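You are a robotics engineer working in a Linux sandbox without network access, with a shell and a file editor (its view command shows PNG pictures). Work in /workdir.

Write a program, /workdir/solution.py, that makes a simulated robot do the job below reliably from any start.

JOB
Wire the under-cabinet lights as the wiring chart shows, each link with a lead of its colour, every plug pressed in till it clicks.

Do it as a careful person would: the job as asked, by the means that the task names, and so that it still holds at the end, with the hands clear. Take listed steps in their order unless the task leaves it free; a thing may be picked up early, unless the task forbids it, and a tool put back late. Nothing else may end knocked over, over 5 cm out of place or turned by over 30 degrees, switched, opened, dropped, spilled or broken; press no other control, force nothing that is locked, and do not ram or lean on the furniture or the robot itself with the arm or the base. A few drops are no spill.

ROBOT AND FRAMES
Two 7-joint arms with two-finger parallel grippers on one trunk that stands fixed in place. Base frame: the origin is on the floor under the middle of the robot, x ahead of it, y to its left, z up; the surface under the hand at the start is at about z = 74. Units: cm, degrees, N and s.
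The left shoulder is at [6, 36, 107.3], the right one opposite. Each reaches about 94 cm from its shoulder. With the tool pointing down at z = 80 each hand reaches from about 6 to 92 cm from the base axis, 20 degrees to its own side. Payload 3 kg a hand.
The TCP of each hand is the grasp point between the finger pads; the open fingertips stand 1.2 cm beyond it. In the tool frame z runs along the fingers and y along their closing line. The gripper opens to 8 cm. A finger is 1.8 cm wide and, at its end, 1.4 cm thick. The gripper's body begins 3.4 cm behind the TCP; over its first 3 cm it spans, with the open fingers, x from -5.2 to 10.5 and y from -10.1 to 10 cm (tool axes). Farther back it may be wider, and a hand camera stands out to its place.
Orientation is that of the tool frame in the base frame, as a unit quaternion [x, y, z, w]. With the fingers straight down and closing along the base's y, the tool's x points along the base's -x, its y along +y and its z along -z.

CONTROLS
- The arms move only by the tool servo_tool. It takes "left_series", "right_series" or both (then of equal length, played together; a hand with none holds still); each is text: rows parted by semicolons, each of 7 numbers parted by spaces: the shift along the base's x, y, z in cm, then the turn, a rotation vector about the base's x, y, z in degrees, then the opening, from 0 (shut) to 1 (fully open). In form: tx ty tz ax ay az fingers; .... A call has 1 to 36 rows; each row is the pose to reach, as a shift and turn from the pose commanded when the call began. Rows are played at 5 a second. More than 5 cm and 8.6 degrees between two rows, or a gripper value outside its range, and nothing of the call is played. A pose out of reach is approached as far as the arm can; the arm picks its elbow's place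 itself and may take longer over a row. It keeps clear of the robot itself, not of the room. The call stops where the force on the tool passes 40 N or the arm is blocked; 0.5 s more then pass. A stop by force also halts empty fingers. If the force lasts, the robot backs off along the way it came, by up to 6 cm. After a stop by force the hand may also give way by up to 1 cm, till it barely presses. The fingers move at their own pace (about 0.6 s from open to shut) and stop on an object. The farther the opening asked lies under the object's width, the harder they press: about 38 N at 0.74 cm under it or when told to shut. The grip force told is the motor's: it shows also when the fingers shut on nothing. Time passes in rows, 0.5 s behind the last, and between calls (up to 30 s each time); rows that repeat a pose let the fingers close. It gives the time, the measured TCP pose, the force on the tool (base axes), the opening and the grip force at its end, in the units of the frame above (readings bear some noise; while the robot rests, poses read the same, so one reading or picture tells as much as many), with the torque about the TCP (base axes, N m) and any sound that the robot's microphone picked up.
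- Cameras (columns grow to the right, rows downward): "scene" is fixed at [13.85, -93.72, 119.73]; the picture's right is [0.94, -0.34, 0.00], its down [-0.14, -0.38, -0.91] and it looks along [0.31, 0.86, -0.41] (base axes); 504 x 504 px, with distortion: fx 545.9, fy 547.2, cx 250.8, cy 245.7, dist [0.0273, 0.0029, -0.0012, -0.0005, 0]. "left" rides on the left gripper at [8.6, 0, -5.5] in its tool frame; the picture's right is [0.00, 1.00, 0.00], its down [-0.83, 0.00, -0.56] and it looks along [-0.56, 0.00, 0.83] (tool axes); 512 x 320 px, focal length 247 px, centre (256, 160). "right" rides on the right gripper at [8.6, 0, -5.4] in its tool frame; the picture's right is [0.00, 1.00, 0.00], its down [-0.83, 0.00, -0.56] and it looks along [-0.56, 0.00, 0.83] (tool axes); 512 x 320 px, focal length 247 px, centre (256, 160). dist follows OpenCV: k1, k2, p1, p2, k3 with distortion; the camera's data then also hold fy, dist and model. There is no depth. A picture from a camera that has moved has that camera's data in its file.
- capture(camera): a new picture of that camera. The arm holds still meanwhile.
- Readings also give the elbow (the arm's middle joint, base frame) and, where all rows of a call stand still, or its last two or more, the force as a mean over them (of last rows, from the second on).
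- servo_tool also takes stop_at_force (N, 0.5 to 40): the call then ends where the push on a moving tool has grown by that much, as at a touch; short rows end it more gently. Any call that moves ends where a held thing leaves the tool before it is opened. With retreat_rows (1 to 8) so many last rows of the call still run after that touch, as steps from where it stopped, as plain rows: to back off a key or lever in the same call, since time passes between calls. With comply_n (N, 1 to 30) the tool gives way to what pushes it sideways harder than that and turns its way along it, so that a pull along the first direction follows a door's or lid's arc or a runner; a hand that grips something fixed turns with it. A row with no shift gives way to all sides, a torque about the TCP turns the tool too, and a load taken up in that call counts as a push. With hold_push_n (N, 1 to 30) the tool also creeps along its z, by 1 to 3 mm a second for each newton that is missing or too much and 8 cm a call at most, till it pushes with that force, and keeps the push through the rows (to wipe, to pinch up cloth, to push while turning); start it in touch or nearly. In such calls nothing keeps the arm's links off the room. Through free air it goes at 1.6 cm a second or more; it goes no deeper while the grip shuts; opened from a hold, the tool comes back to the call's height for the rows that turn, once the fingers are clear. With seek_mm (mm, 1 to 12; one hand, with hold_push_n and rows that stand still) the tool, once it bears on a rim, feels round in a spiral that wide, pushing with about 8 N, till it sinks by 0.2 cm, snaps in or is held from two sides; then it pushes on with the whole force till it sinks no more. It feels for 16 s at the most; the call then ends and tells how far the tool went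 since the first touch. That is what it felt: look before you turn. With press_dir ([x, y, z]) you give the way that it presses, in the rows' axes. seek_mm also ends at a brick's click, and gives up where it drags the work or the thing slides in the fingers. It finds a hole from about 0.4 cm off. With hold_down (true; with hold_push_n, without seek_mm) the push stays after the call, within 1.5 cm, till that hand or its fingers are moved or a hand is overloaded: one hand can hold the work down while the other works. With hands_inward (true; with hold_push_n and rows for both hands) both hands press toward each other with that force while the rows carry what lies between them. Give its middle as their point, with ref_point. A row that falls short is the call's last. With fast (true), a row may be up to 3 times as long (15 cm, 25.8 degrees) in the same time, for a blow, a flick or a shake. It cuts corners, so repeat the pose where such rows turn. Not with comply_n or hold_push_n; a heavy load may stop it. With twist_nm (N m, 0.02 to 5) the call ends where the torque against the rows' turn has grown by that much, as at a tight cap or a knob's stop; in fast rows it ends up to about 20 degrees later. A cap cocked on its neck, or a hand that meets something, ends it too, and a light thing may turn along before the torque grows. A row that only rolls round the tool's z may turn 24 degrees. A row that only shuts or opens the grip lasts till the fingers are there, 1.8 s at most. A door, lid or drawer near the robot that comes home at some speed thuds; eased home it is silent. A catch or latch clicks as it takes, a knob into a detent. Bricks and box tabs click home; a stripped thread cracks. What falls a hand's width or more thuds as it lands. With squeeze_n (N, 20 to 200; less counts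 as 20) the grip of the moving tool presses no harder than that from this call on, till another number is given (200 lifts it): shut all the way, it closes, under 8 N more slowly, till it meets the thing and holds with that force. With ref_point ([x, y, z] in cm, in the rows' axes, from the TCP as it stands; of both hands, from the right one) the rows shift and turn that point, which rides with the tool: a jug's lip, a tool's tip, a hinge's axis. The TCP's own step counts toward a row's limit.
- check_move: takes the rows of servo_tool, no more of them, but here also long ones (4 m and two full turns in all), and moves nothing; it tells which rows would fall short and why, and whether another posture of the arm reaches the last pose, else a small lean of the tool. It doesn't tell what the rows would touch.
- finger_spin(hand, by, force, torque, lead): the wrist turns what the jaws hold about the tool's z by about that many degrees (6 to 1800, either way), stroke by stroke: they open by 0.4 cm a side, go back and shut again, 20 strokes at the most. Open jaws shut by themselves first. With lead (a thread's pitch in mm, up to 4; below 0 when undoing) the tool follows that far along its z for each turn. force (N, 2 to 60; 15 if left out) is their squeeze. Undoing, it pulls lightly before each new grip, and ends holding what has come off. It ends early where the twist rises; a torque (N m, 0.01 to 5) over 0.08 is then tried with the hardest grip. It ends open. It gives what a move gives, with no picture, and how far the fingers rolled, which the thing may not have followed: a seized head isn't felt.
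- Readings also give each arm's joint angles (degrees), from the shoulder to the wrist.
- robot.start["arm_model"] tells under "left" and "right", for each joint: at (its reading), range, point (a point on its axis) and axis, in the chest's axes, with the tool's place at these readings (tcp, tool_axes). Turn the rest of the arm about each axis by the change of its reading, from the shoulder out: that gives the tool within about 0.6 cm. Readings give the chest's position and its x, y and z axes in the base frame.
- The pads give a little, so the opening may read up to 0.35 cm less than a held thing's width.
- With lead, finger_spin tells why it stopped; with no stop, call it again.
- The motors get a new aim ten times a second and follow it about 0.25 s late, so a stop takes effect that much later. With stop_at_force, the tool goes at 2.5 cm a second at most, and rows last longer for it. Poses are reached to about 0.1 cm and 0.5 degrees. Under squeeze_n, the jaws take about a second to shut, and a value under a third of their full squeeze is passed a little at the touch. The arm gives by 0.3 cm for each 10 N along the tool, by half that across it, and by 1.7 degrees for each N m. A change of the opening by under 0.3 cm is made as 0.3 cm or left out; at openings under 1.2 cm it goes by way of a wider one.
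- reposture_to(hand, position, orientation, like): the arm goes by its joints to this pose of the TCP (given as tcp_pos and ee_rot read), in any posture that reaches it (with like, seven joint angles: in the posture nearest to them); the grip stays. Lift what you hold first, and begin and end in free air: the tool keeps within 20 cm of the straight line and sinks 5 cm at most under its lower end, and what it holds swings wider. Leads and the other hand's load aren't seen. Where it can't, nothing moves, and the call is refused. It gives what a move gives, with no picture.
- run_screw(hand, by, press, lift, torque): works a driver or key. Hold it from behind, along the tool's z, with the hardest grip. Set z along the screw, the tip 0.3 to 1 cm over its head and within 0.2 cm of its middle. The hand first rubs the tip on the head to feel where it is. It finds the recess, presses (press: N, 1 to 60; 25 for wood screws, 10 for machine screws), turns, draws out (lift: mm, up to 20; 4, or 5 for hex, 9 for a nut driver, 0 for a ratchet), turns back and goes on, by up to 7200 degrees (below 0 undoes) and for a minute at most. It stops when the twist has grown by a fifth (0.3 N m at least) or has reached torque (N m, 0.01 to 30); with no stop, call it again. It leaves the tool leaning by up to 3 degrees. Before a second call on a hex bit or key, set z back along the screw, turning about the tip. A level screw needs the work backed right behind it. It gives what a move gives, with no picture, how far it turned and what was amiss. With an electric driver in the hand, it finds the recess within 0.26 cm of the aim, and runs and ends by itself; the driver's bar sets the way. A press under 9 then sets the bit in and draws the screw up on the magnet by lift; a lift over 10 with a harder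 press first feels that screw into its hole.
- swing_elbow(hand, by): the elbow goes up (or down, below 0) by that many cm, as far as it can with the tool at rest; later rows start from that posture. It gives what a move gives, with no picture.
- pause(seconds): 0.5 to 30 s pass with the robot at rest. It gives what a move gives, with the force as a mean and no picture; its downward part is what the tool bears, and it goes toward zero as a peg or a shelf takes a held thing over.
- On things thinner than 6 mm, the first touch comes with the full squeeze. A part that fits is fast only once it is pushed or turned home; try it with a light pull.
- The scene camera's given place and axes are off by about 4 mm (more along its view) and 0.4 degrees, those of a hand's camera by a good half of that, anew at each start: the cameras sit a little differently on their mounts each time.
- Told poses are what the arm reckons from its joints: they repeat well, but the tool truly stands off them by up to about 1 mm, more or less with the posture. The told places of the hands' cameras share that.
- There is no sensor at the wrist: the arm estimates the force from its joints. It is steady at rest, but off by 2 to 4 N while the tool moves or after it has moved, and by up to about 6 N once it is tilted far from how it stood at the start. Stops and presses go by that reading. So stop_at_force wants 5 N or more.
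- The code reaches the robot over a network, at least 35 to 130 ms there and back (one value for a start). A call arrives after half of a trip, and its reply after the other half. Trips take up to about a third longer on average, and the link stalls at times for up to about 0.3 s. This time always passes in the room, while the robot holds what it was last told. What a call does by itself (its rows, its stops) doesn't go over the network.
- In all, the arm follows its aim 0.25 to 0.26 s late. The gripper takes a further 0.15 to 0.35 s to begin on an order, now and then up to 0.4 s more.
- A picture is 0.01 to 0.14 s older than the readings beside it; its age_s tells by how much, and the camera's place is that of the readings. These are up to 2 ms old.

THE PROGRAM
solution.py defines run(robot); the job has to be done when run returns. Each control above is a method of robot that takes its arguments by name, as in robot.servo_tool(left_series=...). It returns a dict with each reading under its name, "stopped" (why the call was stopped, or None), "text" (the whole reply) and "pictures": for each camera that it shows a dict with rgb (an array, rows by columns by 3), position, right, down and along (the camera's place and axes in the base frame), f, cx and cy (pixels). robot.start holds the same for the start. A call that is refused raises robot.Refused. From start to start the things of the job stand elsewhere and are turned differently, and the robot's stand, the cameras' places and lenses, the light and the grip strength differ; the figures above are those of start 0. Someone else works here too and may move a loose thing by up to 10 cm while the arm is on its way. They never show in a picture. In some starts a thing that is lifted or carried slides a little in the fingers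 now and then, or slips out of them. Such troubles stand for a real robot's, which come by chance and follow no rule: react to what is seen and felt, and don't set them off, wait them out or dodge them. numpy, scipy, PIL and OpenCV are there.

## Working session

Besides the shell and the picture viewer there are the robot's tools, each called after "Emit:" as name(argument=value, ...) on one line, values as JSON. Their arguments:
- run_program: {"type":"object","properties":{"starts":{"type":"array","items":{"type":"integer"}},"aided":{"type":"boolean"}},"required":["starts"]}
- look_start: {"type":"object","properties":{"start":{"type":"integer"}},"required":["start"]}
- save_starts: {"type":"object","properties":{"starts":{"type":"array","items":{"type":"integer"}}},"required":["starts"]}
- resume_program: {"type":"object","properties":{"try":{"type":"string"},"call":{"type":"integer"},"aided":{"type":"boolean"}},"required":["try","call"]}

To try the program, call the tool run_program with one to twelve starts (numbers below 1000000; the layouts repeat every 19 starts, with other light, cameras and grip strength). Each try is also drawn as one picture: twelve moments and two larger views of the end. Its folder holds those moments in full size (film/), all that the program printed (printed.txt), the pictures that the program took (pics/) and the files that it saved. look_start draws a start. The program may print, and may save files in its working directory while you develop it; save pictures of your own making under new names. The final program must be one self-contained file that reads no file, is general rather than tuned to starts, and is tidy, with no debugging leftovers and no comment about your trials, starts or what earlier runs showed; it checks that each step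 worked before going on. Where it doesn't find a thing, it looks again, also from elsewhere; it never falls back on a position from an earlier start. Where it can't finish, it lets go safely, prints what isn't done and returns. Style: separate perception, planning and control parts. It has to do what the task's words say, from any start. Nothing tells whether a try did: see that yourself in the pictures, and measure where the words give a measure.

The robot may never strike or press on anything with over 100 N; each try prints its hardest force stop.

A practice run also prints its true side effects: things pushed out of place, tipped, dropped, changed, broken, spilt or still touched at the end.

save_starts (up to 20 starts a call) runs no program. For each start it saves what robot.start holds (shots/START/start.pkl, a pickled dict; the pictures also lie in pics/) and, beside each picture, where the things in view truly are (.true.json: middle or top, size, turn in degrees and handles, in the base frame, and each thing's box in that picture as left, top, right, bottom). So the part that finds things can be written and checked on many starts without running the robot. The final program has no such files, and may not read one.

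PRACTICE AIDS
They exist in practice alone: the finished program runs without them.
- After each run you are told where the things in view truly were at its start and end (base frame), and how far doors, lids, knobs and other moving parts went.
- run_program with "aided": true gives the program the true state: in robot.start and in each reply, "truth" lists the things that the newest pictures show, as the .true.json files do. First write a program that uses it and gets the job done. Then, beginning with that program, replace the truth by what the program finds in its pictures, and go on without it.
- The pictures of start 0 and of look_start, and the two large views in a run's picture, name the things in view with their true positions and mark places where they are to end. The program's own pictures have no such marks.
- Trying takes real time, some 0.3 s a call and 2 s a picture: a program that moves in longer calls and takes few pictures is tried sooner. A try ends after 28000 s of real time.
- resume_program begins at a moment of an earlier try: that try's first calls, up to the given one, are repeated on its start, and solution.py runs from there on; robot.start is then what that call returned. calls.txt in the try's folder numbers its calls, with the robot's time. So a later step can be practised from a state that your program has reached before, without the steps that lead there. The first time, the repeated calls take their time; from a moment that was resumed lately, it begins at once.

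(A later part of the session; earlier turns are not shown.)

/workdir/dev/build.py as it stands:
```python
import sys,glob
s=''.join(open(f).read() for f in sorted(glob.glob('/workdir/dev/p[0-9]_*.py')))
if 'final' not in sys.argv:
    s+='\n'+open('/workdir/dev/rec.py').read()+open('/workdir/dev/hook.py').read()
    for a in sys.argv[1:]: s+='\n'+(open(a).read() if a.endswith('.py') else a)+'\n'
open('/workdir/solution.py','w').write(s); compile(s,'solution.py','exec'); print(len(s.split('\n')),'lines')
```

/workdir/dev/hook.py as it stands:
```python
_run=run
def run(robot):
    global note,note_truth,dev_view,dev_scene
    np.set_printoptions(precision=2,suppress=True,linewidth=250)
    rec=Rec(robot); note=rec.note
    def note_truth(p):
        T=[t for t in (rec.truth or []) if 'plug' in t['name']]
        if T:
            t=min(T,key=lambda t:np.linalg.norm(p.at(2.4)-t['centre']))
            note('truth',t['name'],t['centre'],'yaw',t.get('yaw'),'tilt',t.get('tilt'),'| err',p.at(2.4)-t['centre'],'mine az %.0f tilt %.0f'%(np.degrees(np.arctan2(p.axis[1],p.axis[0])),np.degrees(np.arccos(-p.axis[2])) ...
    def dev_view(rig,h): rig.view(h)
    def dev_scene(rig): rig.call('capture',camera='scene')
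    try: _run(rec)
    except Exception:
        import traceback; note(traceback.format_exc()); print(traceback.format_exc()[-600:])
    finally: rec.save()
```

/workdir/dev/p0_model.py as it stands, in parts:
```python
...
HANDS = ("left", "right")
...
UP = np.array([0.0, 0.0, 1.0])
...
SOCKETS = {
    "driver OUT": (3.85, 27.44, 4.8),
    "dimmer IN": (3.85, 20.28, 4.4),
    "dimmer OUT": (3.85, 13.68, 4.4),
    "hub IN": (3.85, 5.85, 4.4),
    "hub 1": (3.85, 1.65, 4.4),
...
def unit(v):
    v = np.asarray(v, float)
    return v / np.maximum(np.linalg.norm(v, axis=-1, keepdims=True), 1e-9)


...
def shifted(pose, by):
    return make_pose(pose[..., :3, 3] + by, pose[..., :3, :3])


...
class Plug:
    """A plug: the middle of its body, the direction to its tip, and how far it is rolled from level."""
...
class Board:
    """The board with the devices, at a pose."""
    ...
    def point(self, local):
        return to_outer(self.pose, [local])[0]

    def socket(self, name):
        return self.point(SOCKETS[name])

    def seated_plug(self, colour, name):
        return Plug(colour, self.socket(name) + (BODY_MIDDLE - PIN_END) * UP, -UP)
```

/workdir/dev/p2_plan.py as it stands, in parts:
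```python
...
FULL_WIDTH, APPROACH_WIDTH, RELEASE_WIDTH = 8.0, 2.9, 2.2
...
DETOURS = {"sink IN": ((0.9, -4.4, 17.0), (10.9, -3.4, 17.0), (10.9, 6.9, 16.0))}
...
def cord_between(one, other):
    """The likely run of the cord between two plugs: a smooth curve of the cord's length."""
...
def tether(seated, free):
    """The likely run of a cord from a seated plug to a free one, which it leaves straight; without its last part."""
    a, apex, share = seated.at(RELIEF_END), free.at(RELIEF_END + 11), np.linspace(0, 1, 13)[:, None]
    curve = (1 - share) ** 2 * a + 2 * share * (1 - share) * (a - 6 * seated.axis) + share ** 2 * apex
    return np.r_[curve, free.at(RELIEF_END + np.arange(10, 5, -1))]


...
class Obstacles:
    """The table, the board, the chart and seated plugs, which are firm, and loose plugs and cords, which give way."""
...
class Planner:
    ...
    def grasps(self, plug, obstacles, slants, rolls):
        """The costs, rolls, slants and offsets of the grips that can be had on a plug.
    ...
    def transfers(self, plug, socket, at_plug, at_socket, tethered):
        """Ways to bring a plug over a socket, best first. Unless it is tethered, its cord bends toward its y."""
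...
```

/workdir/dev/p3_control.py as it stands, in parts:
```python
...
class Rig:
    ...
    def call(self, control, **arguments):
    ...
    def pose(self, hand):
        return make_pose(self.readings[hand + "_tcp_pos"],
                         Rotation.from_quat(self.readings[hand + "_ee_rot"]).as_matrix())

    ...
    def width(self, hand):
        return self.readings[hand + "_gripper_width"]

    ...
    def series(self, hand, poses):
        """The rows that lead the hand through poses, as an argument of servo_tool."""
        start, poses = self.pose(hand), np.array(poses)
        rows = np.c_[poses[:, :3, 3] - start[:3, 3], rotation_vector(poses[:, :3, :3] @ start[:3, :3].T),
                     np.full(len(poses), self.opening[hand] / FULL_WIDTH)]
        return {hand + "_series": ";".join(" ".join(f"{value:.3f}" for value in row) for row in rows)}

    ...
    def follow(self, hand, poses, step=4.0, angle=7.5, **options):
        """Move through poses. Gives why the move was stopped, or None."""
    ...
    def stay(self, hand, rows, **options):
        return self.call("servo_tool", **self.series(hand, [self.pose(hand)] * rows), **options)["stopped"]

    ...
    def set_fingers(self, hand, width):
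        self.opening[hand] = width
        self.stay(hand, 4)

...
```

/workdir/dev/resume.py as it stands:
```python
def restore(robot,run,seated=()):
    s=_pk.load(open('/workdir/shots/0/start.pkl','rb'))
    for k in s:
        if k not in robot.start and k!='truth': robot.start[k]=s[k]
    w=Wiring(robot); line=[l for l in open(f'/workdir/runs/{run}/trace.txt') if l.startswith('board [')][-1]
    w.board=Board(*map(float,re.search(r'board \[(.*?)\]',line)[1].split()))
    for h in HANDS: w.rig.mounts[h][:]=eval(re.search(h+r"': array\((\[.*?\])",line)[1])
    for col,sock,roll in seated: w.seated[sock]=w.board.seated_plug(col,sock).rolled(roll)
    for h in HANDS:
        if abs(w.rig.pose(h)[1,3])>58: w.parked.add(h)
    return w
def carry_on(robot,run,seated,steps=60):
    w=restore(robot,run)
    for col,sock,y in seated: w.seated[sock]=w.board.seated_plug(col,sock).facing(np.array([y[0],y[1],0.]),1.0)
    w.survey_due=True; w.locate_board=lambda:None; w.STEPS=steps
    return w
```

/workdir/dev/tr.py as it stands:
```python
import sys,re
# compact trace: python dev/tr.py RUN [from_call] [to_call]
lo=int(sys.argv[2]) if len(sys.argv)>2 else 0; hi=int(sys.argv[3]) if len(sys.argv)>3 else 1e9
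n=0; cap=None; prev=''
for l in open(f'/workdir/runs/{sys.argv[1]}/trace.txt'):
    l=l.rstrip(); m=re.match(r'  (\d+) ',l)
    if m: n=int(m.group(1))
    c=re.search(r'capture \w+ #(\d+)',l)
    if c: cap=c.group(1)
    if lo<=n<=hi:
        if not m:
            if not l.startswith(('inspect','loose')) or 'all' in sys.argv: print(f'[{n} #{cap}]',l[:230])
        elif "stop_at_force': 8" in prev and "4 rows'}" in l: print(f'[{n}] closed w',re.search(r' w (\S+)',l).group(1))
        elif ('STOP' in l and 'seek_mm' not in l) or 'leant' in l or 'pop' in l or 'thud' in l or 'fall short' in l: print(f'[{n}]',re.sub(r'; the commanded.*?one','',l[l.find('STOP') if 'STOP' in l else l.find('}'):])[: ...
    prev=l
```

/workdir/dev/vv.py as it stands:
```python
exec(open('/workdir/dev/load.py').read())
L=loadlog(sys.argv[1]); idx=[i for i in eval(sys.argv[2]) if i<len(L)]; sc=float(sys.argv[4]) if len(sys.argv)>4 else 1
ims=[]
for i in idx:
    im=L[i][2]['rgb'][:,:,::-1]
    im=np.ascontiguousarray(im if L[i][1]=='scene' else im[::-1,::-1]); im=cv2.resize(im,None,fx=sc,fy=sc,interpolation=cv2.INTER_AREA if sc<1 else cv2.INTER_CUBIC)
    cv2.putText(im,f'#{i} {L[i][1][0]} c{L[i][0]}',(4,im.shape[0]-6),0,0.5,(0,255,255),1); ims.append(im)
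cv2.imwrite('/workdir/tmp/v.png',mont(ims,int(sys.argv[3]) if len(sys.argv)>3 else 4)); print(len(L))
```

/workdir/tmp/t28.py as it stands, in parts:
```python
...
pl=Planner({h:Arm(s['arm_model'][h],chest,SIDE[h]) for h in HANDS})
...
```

View /workdir/tmp/v.png

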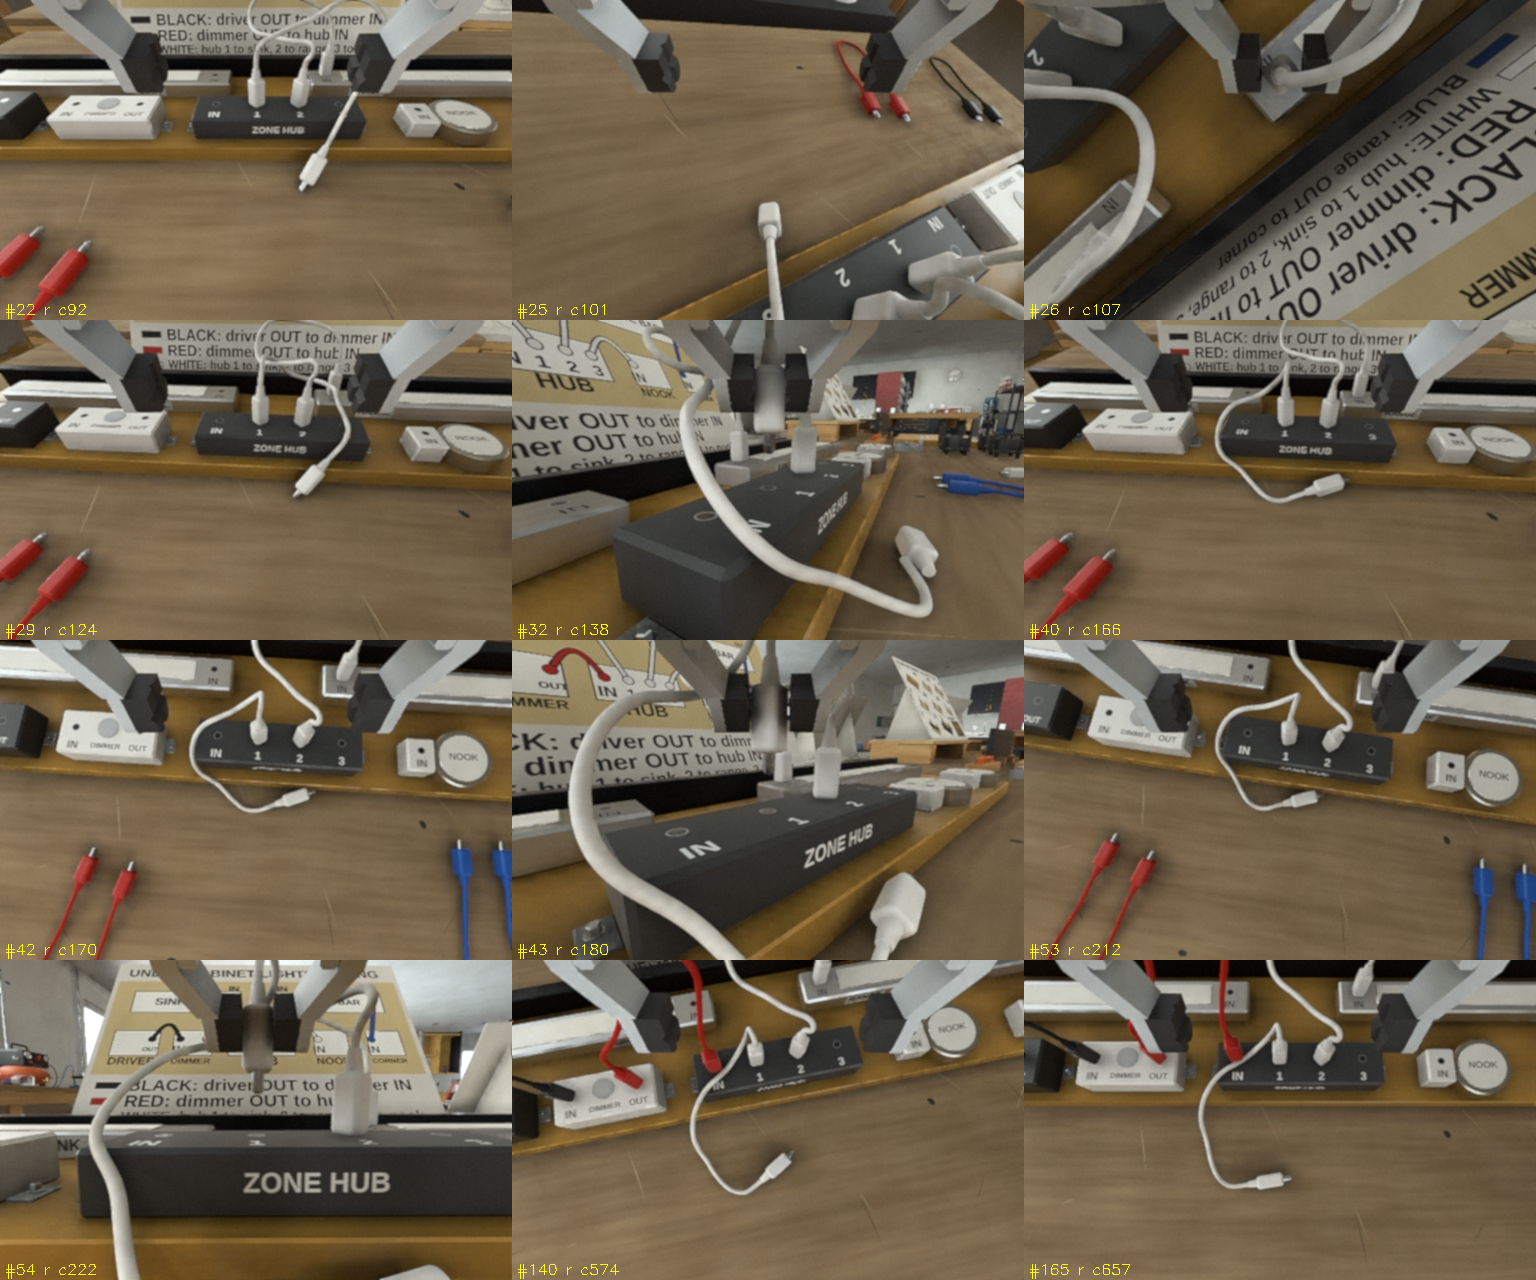

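```bash
cd /workdir && python dev/tr.py 028_start105 40 175 | grep -v -E "truth|hover|closed" | grep -v -E "near \[(68|5|60|61|62|63)" | cut -c1-175; echo; python dev/tr.py 028_start96 | awk '/=====/{p=($0 ~ /hub 1/)} p' | tail -14 | cut -c1-170; grep -h -E "passed|40 N" runs/028_start101/trace.txt | cut -c1-420; cat tmp/t47.py
```

```text
[44 #11] seek 0.0 [ 0.01 -0.17 -3.32] turned 1.9 w 1.21 True True
[47 #11] ===== ('white', 'hub 2', 'range IN') 0
[57 #15] free [([-4.0, -11.9, 0.8], [1.0, -0.09, -0.0], -1, 0.99), ([-3.7, -7.4, 0.9], [1.0, -0.08, 0.0], 2, 0.99), ([-4.3, 2.6, 1.8], [-0.54, -0.58, -0.61], 24, 0.95)]
[61 #15] transfer left 2.07 slant 34 offset 0.93 droll 180 grasp z [-0.07 -0.41 -0.91] end z [ 0.55  0.1  -0.83] 48 goal y [ 0.17 -0.98  0.  ]
[68 #16]     near [77.4, -5.8, 81.6] yaw 102.0 tilt 12 in tool [-0.58  0.11  1.68]
[69 #17]     near [77.4, -5.8, 81.6] yaw 102.0 tilt 12 in tool [-0.58  0.11  1.68]
[70 #17]     near [76.9, -6.1, 79.4] yaw 101.0 tilt 4 in tool [-0.86  0.1   1.45]
[70 #17] seek 0.0 [-0.63 -0.38 -2.65] turned 5.5 w 1.21 True False
[71 #17]     near [76.9, -6.1, 79.4] yaw 101.0 tilt 4 in tool [-0.85  0.11  1.46]
[72 #17]     near [76.9, -6.1, 79.4] yaw 101.0 tilt 4 in tool [ 0.09 -0.1   1.37]
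[73 #17]     near [76.8, -6.0, 79.5] yaw 100.0 tilt 2 in tool [0.1  0.03 1.26]
[74] STOP stopped in row 20 (left hand): the force on the tool changed by as much as was asked; the commanded pose now lies on the row's line, as far along as the tool got
[74 #17]     near [76.8, -6.1, 79.5] yaw 101.0 tilt 2 in tool [0.12 0.04 1.2 ]
[74 #17] regrip 0.15 [ 0.22 -0.08 -2.11] [0.02, -0.07, -0.17] False
[75 #17]     near [76.8, -6.1, 79.5] yaw 101.0 tilt 3 in tool [0.12 0.05 1.21]
[76 #17]     near [76.8, -6.1, 79.5] yaw 101.0 tilt 3 in tool [ 0.12 -0.25  1.1 ]
[77 #17]     near [76.8, -6.0, 79.5] yaw 100.0 tilt 3 in tool [0.14 0.05 1.2 ]
[78] STOP stopped in row 20 (left hand): the force on the tool changed by as much as was asked; the commanded pose now lies on the row's line, as far along as the tool got
[78 #17]     near [76.8, -6.1, 79.5] yaw 100.0 tilt 3 in tool [0.11 0.   1.1 ]
[78 #17] regrip 0.35 [ 0.26 -0.04 -2.2 ] [-0.23, -0.06, -0.12] False
[79 #17]     near [76.8, -6.1, 79.5] yaw 100.0 tilt 3 in tool [ 0.03 -0.11  1.05]
[80 #17]     near [76.8, -6.1, 79.5] yaw 100.0 tilt 3 in tool [-0.04 -0.11  1.3 ]
[81 #17]     near [76.8, -6.0, 79.5] yaw 99.0 tilt 2 in tool [-0.06  0.01  1.33]
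[82] STOP stopped in row 20 (left hand): the force on the tool changed by as much as was asked; the commanded pose now lies on the row's line, as far along as the tool got
[82 #17]     near [76.8, -6.1, 79.5] yaw 100.0 tilt 3 in tool [-0.07  0.03  1.29]
[82 #17] regrip 0.0 [ 0.01 -0.11 -2.14] [-0.08, -0.08, 0.07] False
[86 #17]     near [64.2, 4.4, 75.7] yaw 114.0 tilt 49 in tool [-3.63 -0.96  0.72]
[88 #17] SETBACK the plug does not go home
[89 #18] ===== ('white', 'hub 2', 'range IN') 1
[99 #22] free [([-4.1, -12.5, 0.7], [1.0, -0.1, 0.0], -1, 0.99), ([-3.6, -8.0, 0.7], [1.0, -0.1, 0.01], 2, 0.99), ([-1.0, 3.4, 1.6], [-0.4, -0.62, -0.67], 24, 0.96), ([2.1, -2
[102 #22] transfer left 3.98 slant 34 offset 0.93 droll 180 grasp z [ 0.12 -0.46 -0.88] end z [ 0.56  0.   -0.83] 23 goal y [-0. -1.  0.]
[105 #23]     near [64.2, 4.4, 75.7] yaw 114.0 tilt 49 in tool [-1.8   0.07  3.84]
[106 #23]     near [64.2, 4.4, 75.7] yaw 114.0 tilt 49 in tool [-0.5   0.07  1.15]
[107 #23]     near [64.1, 4.3, 75.7] yaw 119.0 tilt 48 in tool [-0.37  0.02  1.18]
[108 #23]     near [64.1, 4.3, 77.6] yaw 119.0 tilt 48 in tool [-0.36  0.    1.22]
[109 #23]     near [77.0, -6.0, 82.0] yaw 90.0 tilt 2 in tool [-0.32  0.01  1.14]
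[110 #24]     near [77.0, -6.0, 82.0] yaw 90.0 tilt 2 in tool [-0.32  0.01  1.14]
[111 #24]     near [76.9, -6.0, 79.5] yaw 90.0 tilt 1 in tool [-0.29 -0.    1.14]
[111 #24] seek 0.0 [-0.09  0.02 -2.5 ] turned 1.1 w 1.24 True True
[112 #24]     near [77.0, -5.9, 79.5] yaw 90.0 tilt 3 in tool [-0.5   0.09  1.05]
[114 #24] ===== ('white', 'hub 1', 'sink IN') 0
[132 #28] transfer left 2.34 slant 46 offset 0.93 droll 180 grasp z [ 0.56 -0.4  -0.72] end z [ 0.36 -0.62 -0.69] 101 goal y [-0.87 -0.5   0.  ]
[142 #30] seek 0.0 [ 0.   -0.08 -2.81] turned 2.5 w 1.21 True True
[145 #30] ===== ('white', 'hub 1', 'sink IN') 0
[155 #34] free [([-2.7, -2.9, 1.6], [-0.5, 0.59, -0.64], 54, 0.99), ([-3.6, -8.0, 0.6], [0.99, -0.13, 0.01], -1, 0.99), ([-4.0, -12.3, 0.7], [0.98, -0.2, 0.01], 5, 0.95), ([-0
[159 #34] transfer right 4.1 slant 34 offset 0.93 droll 90 grasp z [ 0.02  0.48 -0.88] end z [ 0.55 -0.1  -0.83] 23 goal y [-0.98  0.17  0.  ]
[166 #35]     near [77.3, 7.8, 81.9] yaw 80.0 tilt 8 in tool [-0.51 -0.05  1.45]
[167 #36]     near [77.3, 7.8, 81.9] yaw 80.0 tilt 8 in tool [-0.51 -0.05  1.45]
[168 #36]     near [77.0, 8.1, 79.6] yaw 81.0 tilt 4 in tool [-0.53 -0.04  1.37]
[168 #36] seek 0.0 [-0.32  0.31 -2.45] turned 4.0 w 1.21 True False
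[169 #36]     near [77.0, 8.1, 79.6] yaw 81.0 tilt 4 in tool [-0.5  -0.01  1.3 ]
[170 #36]     near [77.0, 8.1, 79.6] yaw 81.0 tilt 4 in tool [0.01 0.15 1.37]
[171 #36]     near [77.0, 7.9, 79.7] yaw 81.0 tilt 3 in tool [-0.06 -0.03  1.3 ]
[172] STOP stopped in row 22 (right hand): the force on the tool changed by as much as was asked; the commanded pose now lies on the row's line, as far along as the tool got h
[172 #36]     near [77.0, 8.0, 79.3] yaw 80.0 tilt 2 in tool [-0.06 -0.05  1.32]
[172 #36] regrip 0.15 [ 0.13  0.13 -2.46] [0.08, 0.24, 0.17] True
[173 #36]     near [77.0, 8.0, 79.3] yaw 80.0 tilt 2 in tool [-0.06 -0.05  1.32]
[175 #36] ===== ('red', 'dimmer OUT', 'hub IN') 0

[102 #24] free [([-6.7, -12.8, 0.7], [0.99, 0.1, 0.05], 12, 0.99), ([-7.1, -8.3, 0.6], [1.0, 0.09, 0.0], -3, 0.99), ([-5.6, -0.9, 2.0], [-0.22, 0.43, -0.88], -2, 0.94), (
[102 #24] truth white barrel plug [49.5, 5.0, 76.1] yaw 33.0 tilt 32 | err [-0.08  0.07  0.01] mine az 117 tilt 29
[106 #24] transfer right 1.7 slant 34 offset 0.93 droll 180 grasp z [ 0.18  0.01 -0.98] end z [ 0.55 -0.1  -0.83] 71 goal y [-0.17 -0.98  0.  ]
[108 #25] hover [-0.   -0.01  0.01] [ 0.  0. -0.] 0.94 0.99 1.0
[108 #25] truth white barrel plug [49.5, 5.0, 76.1] yaw 33.0 tilt 32 | err [-0.08  0.06  0.01] mine az 117 tilt 28
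[109 #25]     near [49.5, 5.0, 76.1] yaw 33.0 tilt 32 in tool [-1.93  0.    3.75]
[110 #25]     near [49.5, 4.9, 76.0] yaw 33.0 tilt 36 in tool [-0.58  0.01  1.27]
[111 #25]     near [49.5, 5.0, 76.0] yaw 46.0 tilt 34 in tool [-0.52  0.03  1.28]
[112 #25]     near [49.5, 5.0, 78.0] yaw 45.0 tilt 34 in tool [-0.51  0.06  1.31]
[113 #25]     near [67.1, 12.9, 81.9] yaw 83.0 tilt 6 in tool [-0.52  0.02  1.26]
[114 #26]     near [67.1, 12.9, 82.0] yaw 83.0 tilt 6 in tool [-0.57  0.02  1.18]
[115 #26]     near [67.0, 13.0, 79.4] yaw 82.0 tilt 3 in tool [-0.58 -0.    1.23]
[115 #26] seek 0.0 [-0.16  0.13 -2.62] turned 3.0 w 1.25 True True
[116 #26]     near [67.0, 13.0, 79.4] yaw 82.0 tilt 3 in tool [-0.57 -0.    1.24]
  76 servo_tool {'left_series': '3 rows', 'hold_push_n': 25, 'seek_mm': 6, 'press_dir': [0, 0, -1]} t=167/278 [60.67, 4.05, 79.79] w 1.21 F [0.1, 0.8, -0.3] q [73, 50, -45, 124, -24, -14, 74] STOP stopped in row 3 (left hand): the force on the tool passed its limit at 40 N (the readings are from after the stop); the commanded pose is now the measured one the left tool went since the first touch: [-0.38, 0.09, -0.78] 
exec(open('/workdir/dev/load.py').read())
b=Board(60,0,74,0); pl=Planner({})
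for sock,pre in (('sink IN',['hub 1','hub 2','range IN']),('range IN',['hub 2']),('range OUT',['corner IN']),('nook IN',['hub 3','hub 2','range IN'])):
    ob=Obstacles(b,[b.seated_plug('white',s) for s in pre]); s=b.seated_plug('white',sock); print(sock)
    for slant in (20,28,34,42,50,-34,-42,-50,-60,-72):
        g=grip_pose(slant,.93); rolls=np.arange(0,360,10.); fr=s.frame()@make_pose(np.zeros(3),turn('z',rolls)); home=fr@g
        c=ob.clearance(home,RELEASE_WIDTH); az=np.round(np.degrees(np.arctan2(-home[:,1,2],home[:,0,2]))).astype(int); o=np.argsort(az)
        print('%4d'%slant,' '.join('%4.1f'%c[k] if c[k]>-.5 else '   .' for k in o if abs(az[k])<=120))
    print('    ',' '.join('%4d'%az[k] for k in o if abs(az[k])<=120),'(hand on the left > 0)')
```

```bash
cd /workdir && python dev/vv.py 028_start105 "[16,17,18,23,24,27,28,33]" 3 1.0; cp tmp/v.png tmp/v1.png; sed -i 's/for slant in (20,28,34,42,50,-34,-42,-50,-60,-72)/for slant in (28,34,37,40,46,55,-42,-50,-58,-65,-75)/' tmp/t47.py; python tmp/t47.py | head -26
```

```text
87
sink IN
  28    .    . -0.4  0.0  0.6  0.6  0.2    . -0.3 -0.4  0.5  0.6  0.6  0.6  0.5 -0.1  0.4  0.4  0.4  0.6  0.6  0.2 -0.4    .    .
  34    .    .    . -0.5  0.3  0.6 -0.3    . -0.3 -0.4  0.4  0.5  0.6  0.6  0.0 -0.3 -0.3    . -0.5  0.6  0.3 -0.0    .    .    .
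  37    .    .    . -0.4 -0.1  0.6    .    .    .    . -0.0 -0.0  0.2  0.1 -0.1    .    .    .    .  0.6 -0.3 -0.3    .    .    .
  40    .    .    .    . -0.4  0.5    .    .    .    .    . -0.2 -0.2 -0.3 -0.4    .    .    .    .  0.3    .    .    .    .    .
  46    .    .    .    .    . -0.1    .    .    .    .    .    .    .    .    .    .    .    .    .  0.0    .    .    .    .    .
  55    .    .    .    .    .    .    .    .    .    .    .    .    .    .    .    .    .    .    .    .    .    .    .    .    .
 -42    .    .    .    .  0.0  0.3  0.6  0.4 -0.4 -0.4  0.1  0.6  0.5 -0.2    .    .  0.5  0.6  0.6  0.6  0.5 -0.3    .    .    .
 -50    .    .    .    . -0.4    .  0.0  0.3    .    . -0.2  0.1 -0.4    .    .    .  0.5  0.5  0.6  0.6  0.3    .    .    .    .
 -58    .    .    .    .    .    .    .    .    .    .    .    .    .    .    .    . -0.2 -0.1  0.1  0.1 -0.0    .    .    .    .
 -65    .    .    .    .    .    .    .    .    .    .    .    .    .    .    .    .    . -0.3 -0.2    .    .    .    .    .    .
 -75    .    .    .    .    .    .    .    .    .    .    .    .    .    .    .    .    .    .    .    .    .    .    .    .    .
     -120 -110 -100  -90  -80  -70  -60  -50  -40  -30  -20  -10    0   10   20   30   40   50   60   70   80   90  100  110  120 (hand on the left > 0)
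range IN
  28    .    . -0.4  0.2  0.6  0.6  0.6  0.6  0.4 -0.3  0.6  0.6  0.6  0.6  0.2  0.1  0.4  0.6  0.6  0.6  0.6 -0.2 -0.4    .    .
  34    .    .    . -0.0  0.3  0.3  0.3  0.3  0.2    .  0.4  0.5  0.6  0.5  0.2 -0.3 -0.3 -0.3 -0.3  0.6  0.1 -0.4    .    .    .
  37    .    .    . -0.3 -0.3  0.2 -0.3 -0.3 -0.3    .  0.1  0.1  0.3 -0.0 -0.0    .    .    .    .  0.3 -0.1 -0.5    .    .    .
  40    .    .    .    .    .  0.1    .    .    .    . -0.1 -0.4  0.2 -0.2    .    .    .    .    .  0.0 -0.4    .    .    .    .
  46    .    .    .    .    . -0.2    .    .    .    .    .    .    .    .    .    .    .    .    . -0.4    .    .    .    .    .
  55    .    .    .    .    .    .    .    .    .    .    .    .    .    .    .    .    .    .    .    .    .    .    .    .    .
 -42    .    .    . -0.3  0.5  0.6  0.6  0.6  0.1    . -0.3 -0.2  0.5  0.5    .    . -0.4  0.6  0.4 -0.2 -0.5    .    .    .    .
 -50    .    .    .    .  0.3  0.6  0.6  0.6  0.1    .    .    . -0.4  0.0    .    .    . -0.0 -0.5    .    .    .    .    .    .
 -58    .    .    .    . -0.0  0.1  0.1  0.7  0.1    .    .    .    .    .    .    .    .    .    .    .    .    .    .    .    .
 -65    .    .    .    .    .    . -0.2  0.3  0.2    .    .    .    .    .    .    .    .    .    .    .    .    .    .    .    .
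 -75    .    .    .    .    .    .    . -0.4 -0.4    .    .    .    .    .    .    .    .    .    .    .    .    .    .    .    .
     -120 -110 -100  -90  -80  -70  -60  -50  -40  -30  -20  -10    0   10   20   30   40   50   60   70   80   90  100  110  120 (hand on the left > 0)
```

View /workdir/tmp/v1.png

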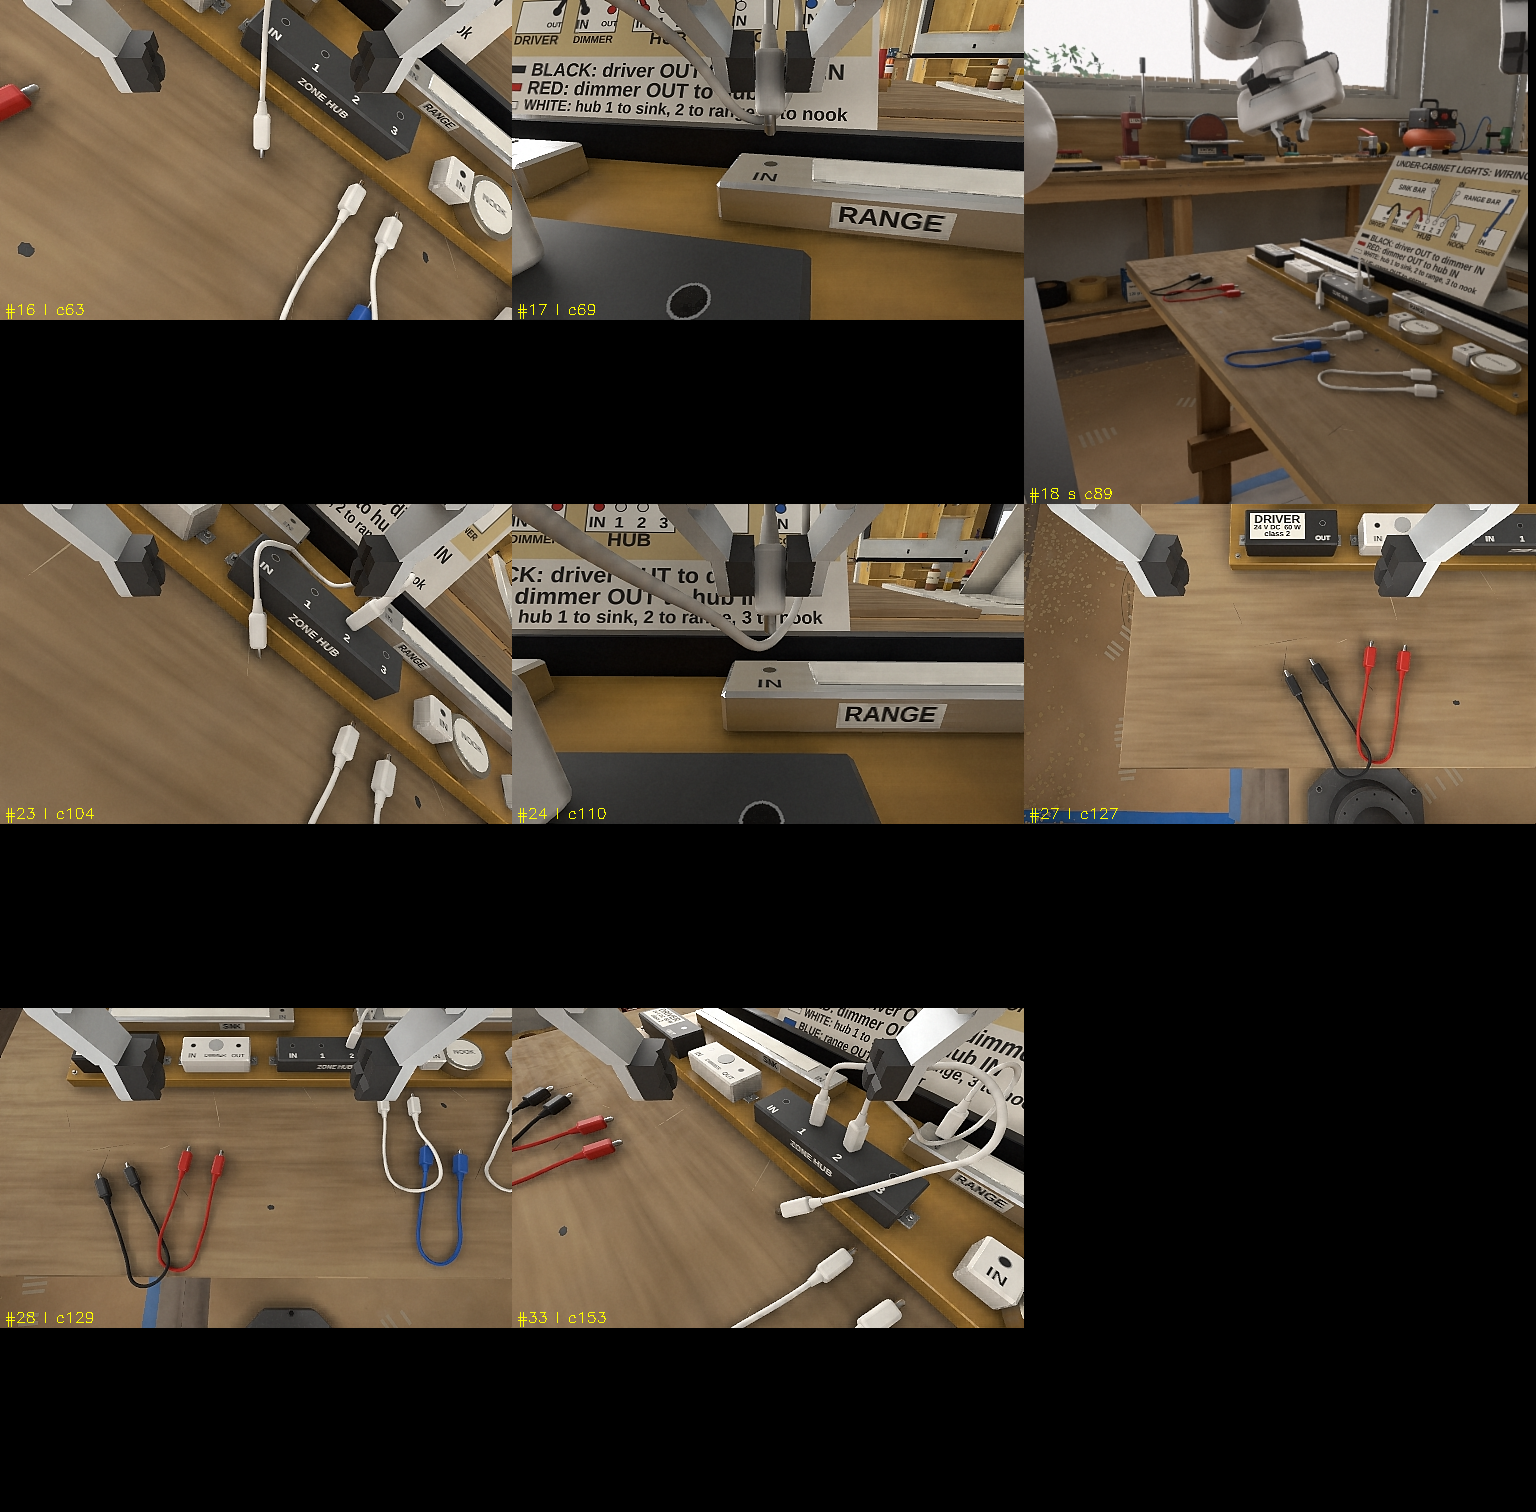

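```bash
cd /workdir && grep -E "^  385 " runs/028_start104/trace.txt | cut -c300-700; cat > tmp/t49.py <<'EOF'
import glob,re,sys,collections
exec(open('dev/p0_model.py').read())
H=collections.defaultdict(list)
for f in sorted(sum((glob.glob(f'runs/{p}_*/trace.txt') for p in sys.argv[1:]),[])):
    lines=open(f).read().split('\n'); b=None
    for i,l in enumerate(lines):
        if l.startswith('board ['): b=Board(*map(float,re.search(r'board \[(.*?)\]',l)[1].split()))
        if 'heard: snap' in l:
            kind='seek' if 'seek_mm' in l else 'push'
            p=np.array(eval(re.search(r't=\S+ (\[.*?\])',l)[1])); s=min(SOCKETS,key=lambda s:np.linalg.norm((b.socket(s)-p)[:2]))
            zs=[]
            for m in lines[i+1:i+8]:
                q=re.search(r'near (\[.*?\]) yaw \S+ tilt (\S+)',m)
                if q and np.linalg.norm((np.array(eval(q[1]))-b.socket(s))[:2])<1: zs.append((eval(q[1])[2]-74-SOCKETS[s][2],q[2]))
            if zs:
                H[kind].append(round(zs[-1][0],1))
                if zs[-1][0]>1.55: print(f[5:17],l[:5],kind,s,[(round(z,1),t) for z,t in zs], re.search(r'first touch: (\[.*?\])',l)[1] if 'first touch' in l else '')
for k,v in H.items(): print(k,sorted(collections.Counter(v).items()))
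EOF
python tmp/t49.py 021 028
```

```text
 as far along as the tool got heard: snap
021_start79/   538 push sink IN [(1.9, '0'), (1.9, '0')] 
021_start80/   123 push sink IN [(1.6, '3'), (1.6, '4')] 
021_start84/   123 push sink IN [(1.6, '3'), (1.7, '4')] 
021_start85/   220 seek dimmer OUT [(1.6, '2'), (1.6, '2')] [-0.08, -0.08, -0.57]
021_start91/   183 push sink IN [(1.6, '1'), (1.6, '4')] 
028_start104   385 push hub IN [(1.8, '4'), (1.8, '3')] 
028_start105   111 seek range IN [(1.7, '1'), (1.7, '3')] [-0.05, 0.01, -0.43]
028_start95/   112 seek sink IN [(1.5, '2'), (1.6, '5')] [-0.04, 0.03, -0.51]
028_start96/   115 seek sink IN [(1.6, '3'), (1.6, '3')] [-0.18, 0.1, -0.67]
seek [(1.4, 150), (1.5, 68), (1.6, 3), (1.7, 1)]
push [(1.4, 9), (1.5, 18), (1.6, 2), (1.7, 1), (1.8, 1), (1.9, 1)]
```

```bash
cd /workdir && cat > tmp/t50.py <<'EOF'
exec(open('/workdir/tmp/t28.py').read().split("if __name__")[0])
def show(tag,T,t):
    print(tag,len(T),'%.1fs'%(time.time()-t),[(x.entry.hand[0],round(x.entry.cost,1),round(np.degrees(np.arctan2(-x.grip[0, 2], x.grip[2, 2])))) for x in T[:4]],flush=True)
D=dict(DETOURS)
for bx,by in ((50,6),(50,-9),(50,11),(55,6),(65,1)):
  b=Board(bx,by,74,0)
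  seated={n:b.seated_plug('white',n) for n in ('hub 2','range IN','hub 1')}
  cords=[cord_between(seated['hub 2'],seated['range IN'])]
  f=Plug('white',b.point([-2.5,-3.5,1.4]),unit([-0.61, 0.5, -0.61]),53)
  for det in (0,1):
    DETOURS.clear(); DETOURS.update(D if det else {}); t=time.time()
    show((bx,by,det),pl.transfers(f,'sink IN',Obstacles(b,seated.values(),[],cords+[tether(seated['hub 1'],f)]),Obstacles(b,seated.values(),[],cords),True),t)
b=Board(50,6,74,0); f=Plug('white',b.point([-2.5,-3.5,1.4]),unit([-0.61, 0.5, -0.61]),53)
seated={n:b.seated_plug('white',n) for n in ('hub 2','range IN','hub 1')}; cords=[cord_between(seated['hub 2'],seated['range IN'])]
ob=Obstacles(b,seated.values(),[],cords+[tether(seated['hub 1'],f)])
for g in sorted(pl.grasps(f,ob,pl.UPRIGHT_SLANTS,range(0,360,15)))[:25]: print(np.round(g,2))
EOF
python tmp/t50.py
```

```text
(50, 6, 0) 4 1.5s [('r', np.float64(6.6), -50), ('r', np.float64(6.6), -50), ('r', np.float64(7.0), -50), ('r', np.float64(7.0), -50)]
(50, 6, 1) 4 1.5s [('r', np.float64(6.6), -50), ('r', np.float64(6.6), -50), ('r', np.float64(7.0), -50), ('r', np.float64(7.0), -50)]
(50, -9, 0) 9 1.3s [('r', np.float64(6.6), -50), ('r', np.float64(6.7), -50), ('r', np.float64(6.7), -50), ('r', np.float64(7.1), -50)]
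(50, -9, 1) 8 1.4s [('r', np.float64(6.6), -50), ('r', np.float64(6.7), -50), ('r', np.float64(6.7), -50), ('r', np.float64(6.7), -50)]
(50, 11, 0) 2 1.4s [('r', np.float64(7.1), -50), ('r', np.float64(7.1), -50)]
(50, 11, 1) 2 1.6s [('r', np.float64(7.1), -50), ('r', np.float64(7.1), -50)]
(55, 6, 0) 3 1.5s [('r', np.float64(6.8), -50), ('r', np.float64(6.8), -50), ('l', np.float64(8.9), -50)]
(55, 6, 1) 2 1.6s [('r', np.float64(6.8), -50), ('r', np.float64(6.8), -50)]
(65, 1, 0) 3 1.5s [('l', np.float64(7.4), -50), ('l', np.float64(7.5), -50), ('l', np.float64(8.3), -50)]
(65, 1, 1) 4 1.6s [('l', np.float64(7.4), -50), ('l', np.float64(7.5), -50), ('l', np.float64(8.3), -50), ('l', np.float64(8.3), -50)]
[  0.16 105.    50.     0.93]
[  0.67 105.    60.     0.93]
[  1.35 105.    42.     0.93]
[  1.51 105.    72.     0.93]
[  1.91 285.   -72.     0.93]
[  2.   285.   -60.     0.93]
[  2.43 120.    72.     0.55]
[  2.83 300.   -72.     0.55]
[  5.06 285.   -50.     0.93]
```

```bash
cd /workdir && cat > tmp/e29.py <<'EOF'
def _run(robot):
    w=restore(robot,RUN); rig=w.rig; h=[h for h in HANDS if rig.width(h)<2][0]; rig.opening[h]=0.0
    p=rig.pose(h); down=lambda d: shifted(p,-d*UP)
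    if V=='hold':
        rig.stay(h,N,hold_push_n=30,press_dir=[0,0,-1])
    if V=='retreat':
        rig.call('servo_tool',**rig.series(h,[down(0.12*k) for k in range(1,29)]+[down(3.36)]*2),stop_at_force=34,retreat_rows=2)
    if V=='plain':
        rig.follow(h,[down(3.4)],step=0.12,stop_at_force=34)
    print(rig.readings['text'][:900]); print((rig.pose(h)-p)[:3,3], rig.sounds)
    rig.set_fingers(h,RELEASE_WIDTH)
    print([ (t['centre'],t.get('tilt')) for t in robot.truth if 'plug' in t['name'] and np.linalg.norm(np.array(t['centre'])-p[:3,3])<3])
EOF
python dev/build.py dev/resume.py tmp/e29.py "RUN='028_start104';V='hold';N=10"
```

```text
1719 lines
```

Emit:
resume_program(try="028_start104", call=384, aided=true)

```text
start 104: the program ran to its end; ended at 818 s after 2 calls; force stops 0; side effects: none; picture: runs/029_start104/film.png
truly, at the start (base frame, cm): black link lead middle [34.9, 44.7, 74.3]; black barrel plug middle [43.6, 44.1, 74.6], turned -109.0 degrees; black barrel plug middle [42.1, 39.8, 74.6], turned -109.0 degrees; red link lead middle [30.9, 25.2, 74.3]; red barrel plug middle [39.6, 25.1, 74.6], turned -105.0 degrees; red barrel plug middle [38.4, 20.8, 74.6], turned -105.0 degrees; white link lead middle [37.7, 11.7, 74.3]; white barrel plug middle [45.3, 16.0, 74.6], turned -75.0 degrees; white barrel plug middle [46.4, 11.7, 74.6], turned -75.0 degrees; white link lead middle [32.2, 0.6, 74.3]; white barrel plug middle [39.4, 5.6, 74.6], turned -70.0 degrees; white barrel plug middle [40.9, 1.4, 74.6], turned -70.0 degrees; white link lead middle [26.6, -31.2, 74.3]; white barrel plug middle [32.8, -25.1, 74.6], turned -60.0 degrees; white barrel plug middle [35.1, -28.9, 74.6], turned -60.0 degrees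; blue link lead middle [34.5, -17.5, 74.3]
truly, at the end (base frame, cm): black barrel plug middle [43.6, 44.1, 74.6], turned -109.0 degrees; black barrel plug middle [42.1, 39.8, 74.6], turned -109.0 degrees; red link lead middle [54.5, 15.4, 88.2]; red barrel plug middle [53.8, 11.8, 80.2], turned 89.0 degrees; red barrel plug middle [53.9, 19.8, 79.9], turned 49.0 degrees; white link lead middle [59.1, 4.2, 84.7]; white barrel plug middle [61.9, -1.0, 79.2], turned 92.0 degrees; white barrel plug middle [53.9, 3.4, 79.9], turned 40.0 degrees; white link lead middle [51.2, 9.7, 78.8]; white barrel plug middle [46.9, 3.5, 74.7], turned 20.0 degrees; white barrel plug middle [53.9, 7.6, 79.8], turned -1.0 degrees; white link lead middle [26.6, -31.2, 74.3]; white barrel plug middle [32.8, -25.1, 74.6], turned -60.0 degrees; white barrel plug middle [35.1, -28.9, 74.6], turned -60.0 degrees; blue link lead middle [34.5, -17.5, 74.3]; blue barrel plug middle [42.8, -15.1, 74.6], turned -88.0 degrees
time_s: 815.4
left_tcp_pos: [31.94, 61.98, 112.02]
left_ee_rot: [-0.382, 0.924, -0.001, 0.0]
left_contact_force: [-2.0, -0.3, -1.0]
left_mean force: [-2.01, -0.22, -0.96]
left_wrist_torque: [0.01, -0.24, 0.13]
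left_gripper_width: 8.01
left_finger_force: 0.1
left_joint angles: [-45.4, -34.1, 0.3, 144.1, 0.3, 70.2, -0.4]
left_elbow: [-1.58, 28.19, 138.1]
right_tcp_pos: [52.99, 11.79, 80.88]
right_ee_rot: [0.006, 0.922, -0.002, 0.388]
right_contact_force: [-3.5, -5.9, 29.6]
right_mean force: [-3.16, -5.18, 26.05]
right_wrist_torque: [-0.27, -0.36, -0.01]
right_gripper_width: 1.22
right_finger_force: 37.2
right_joint angles: [-68.8, -77.8, 120.3, 108.9, 64.5, 13.3, 27.3]
right_elbow: [1.2, -3.79, 109.9]
right joints allow a turn about the tool's z of: [100.0, -330.0]
chest position: [-0.08, -0.01, 107.29]
chest axes: [[1.0, 0.0, 0.0006], [0.0, 1.0, 0.0002], [-0.0006, -0.0002, 1.0]]
heard: sn
[-0.03 -0.01 -0.12] ['snap']
[([53.8, 11.8, 80.2], 4)]
```

```bash
cd /workdir && python dev/vv.py 028_start104 "[90,92,94,112,113,118]" 3 1.0
```

```text
192
```

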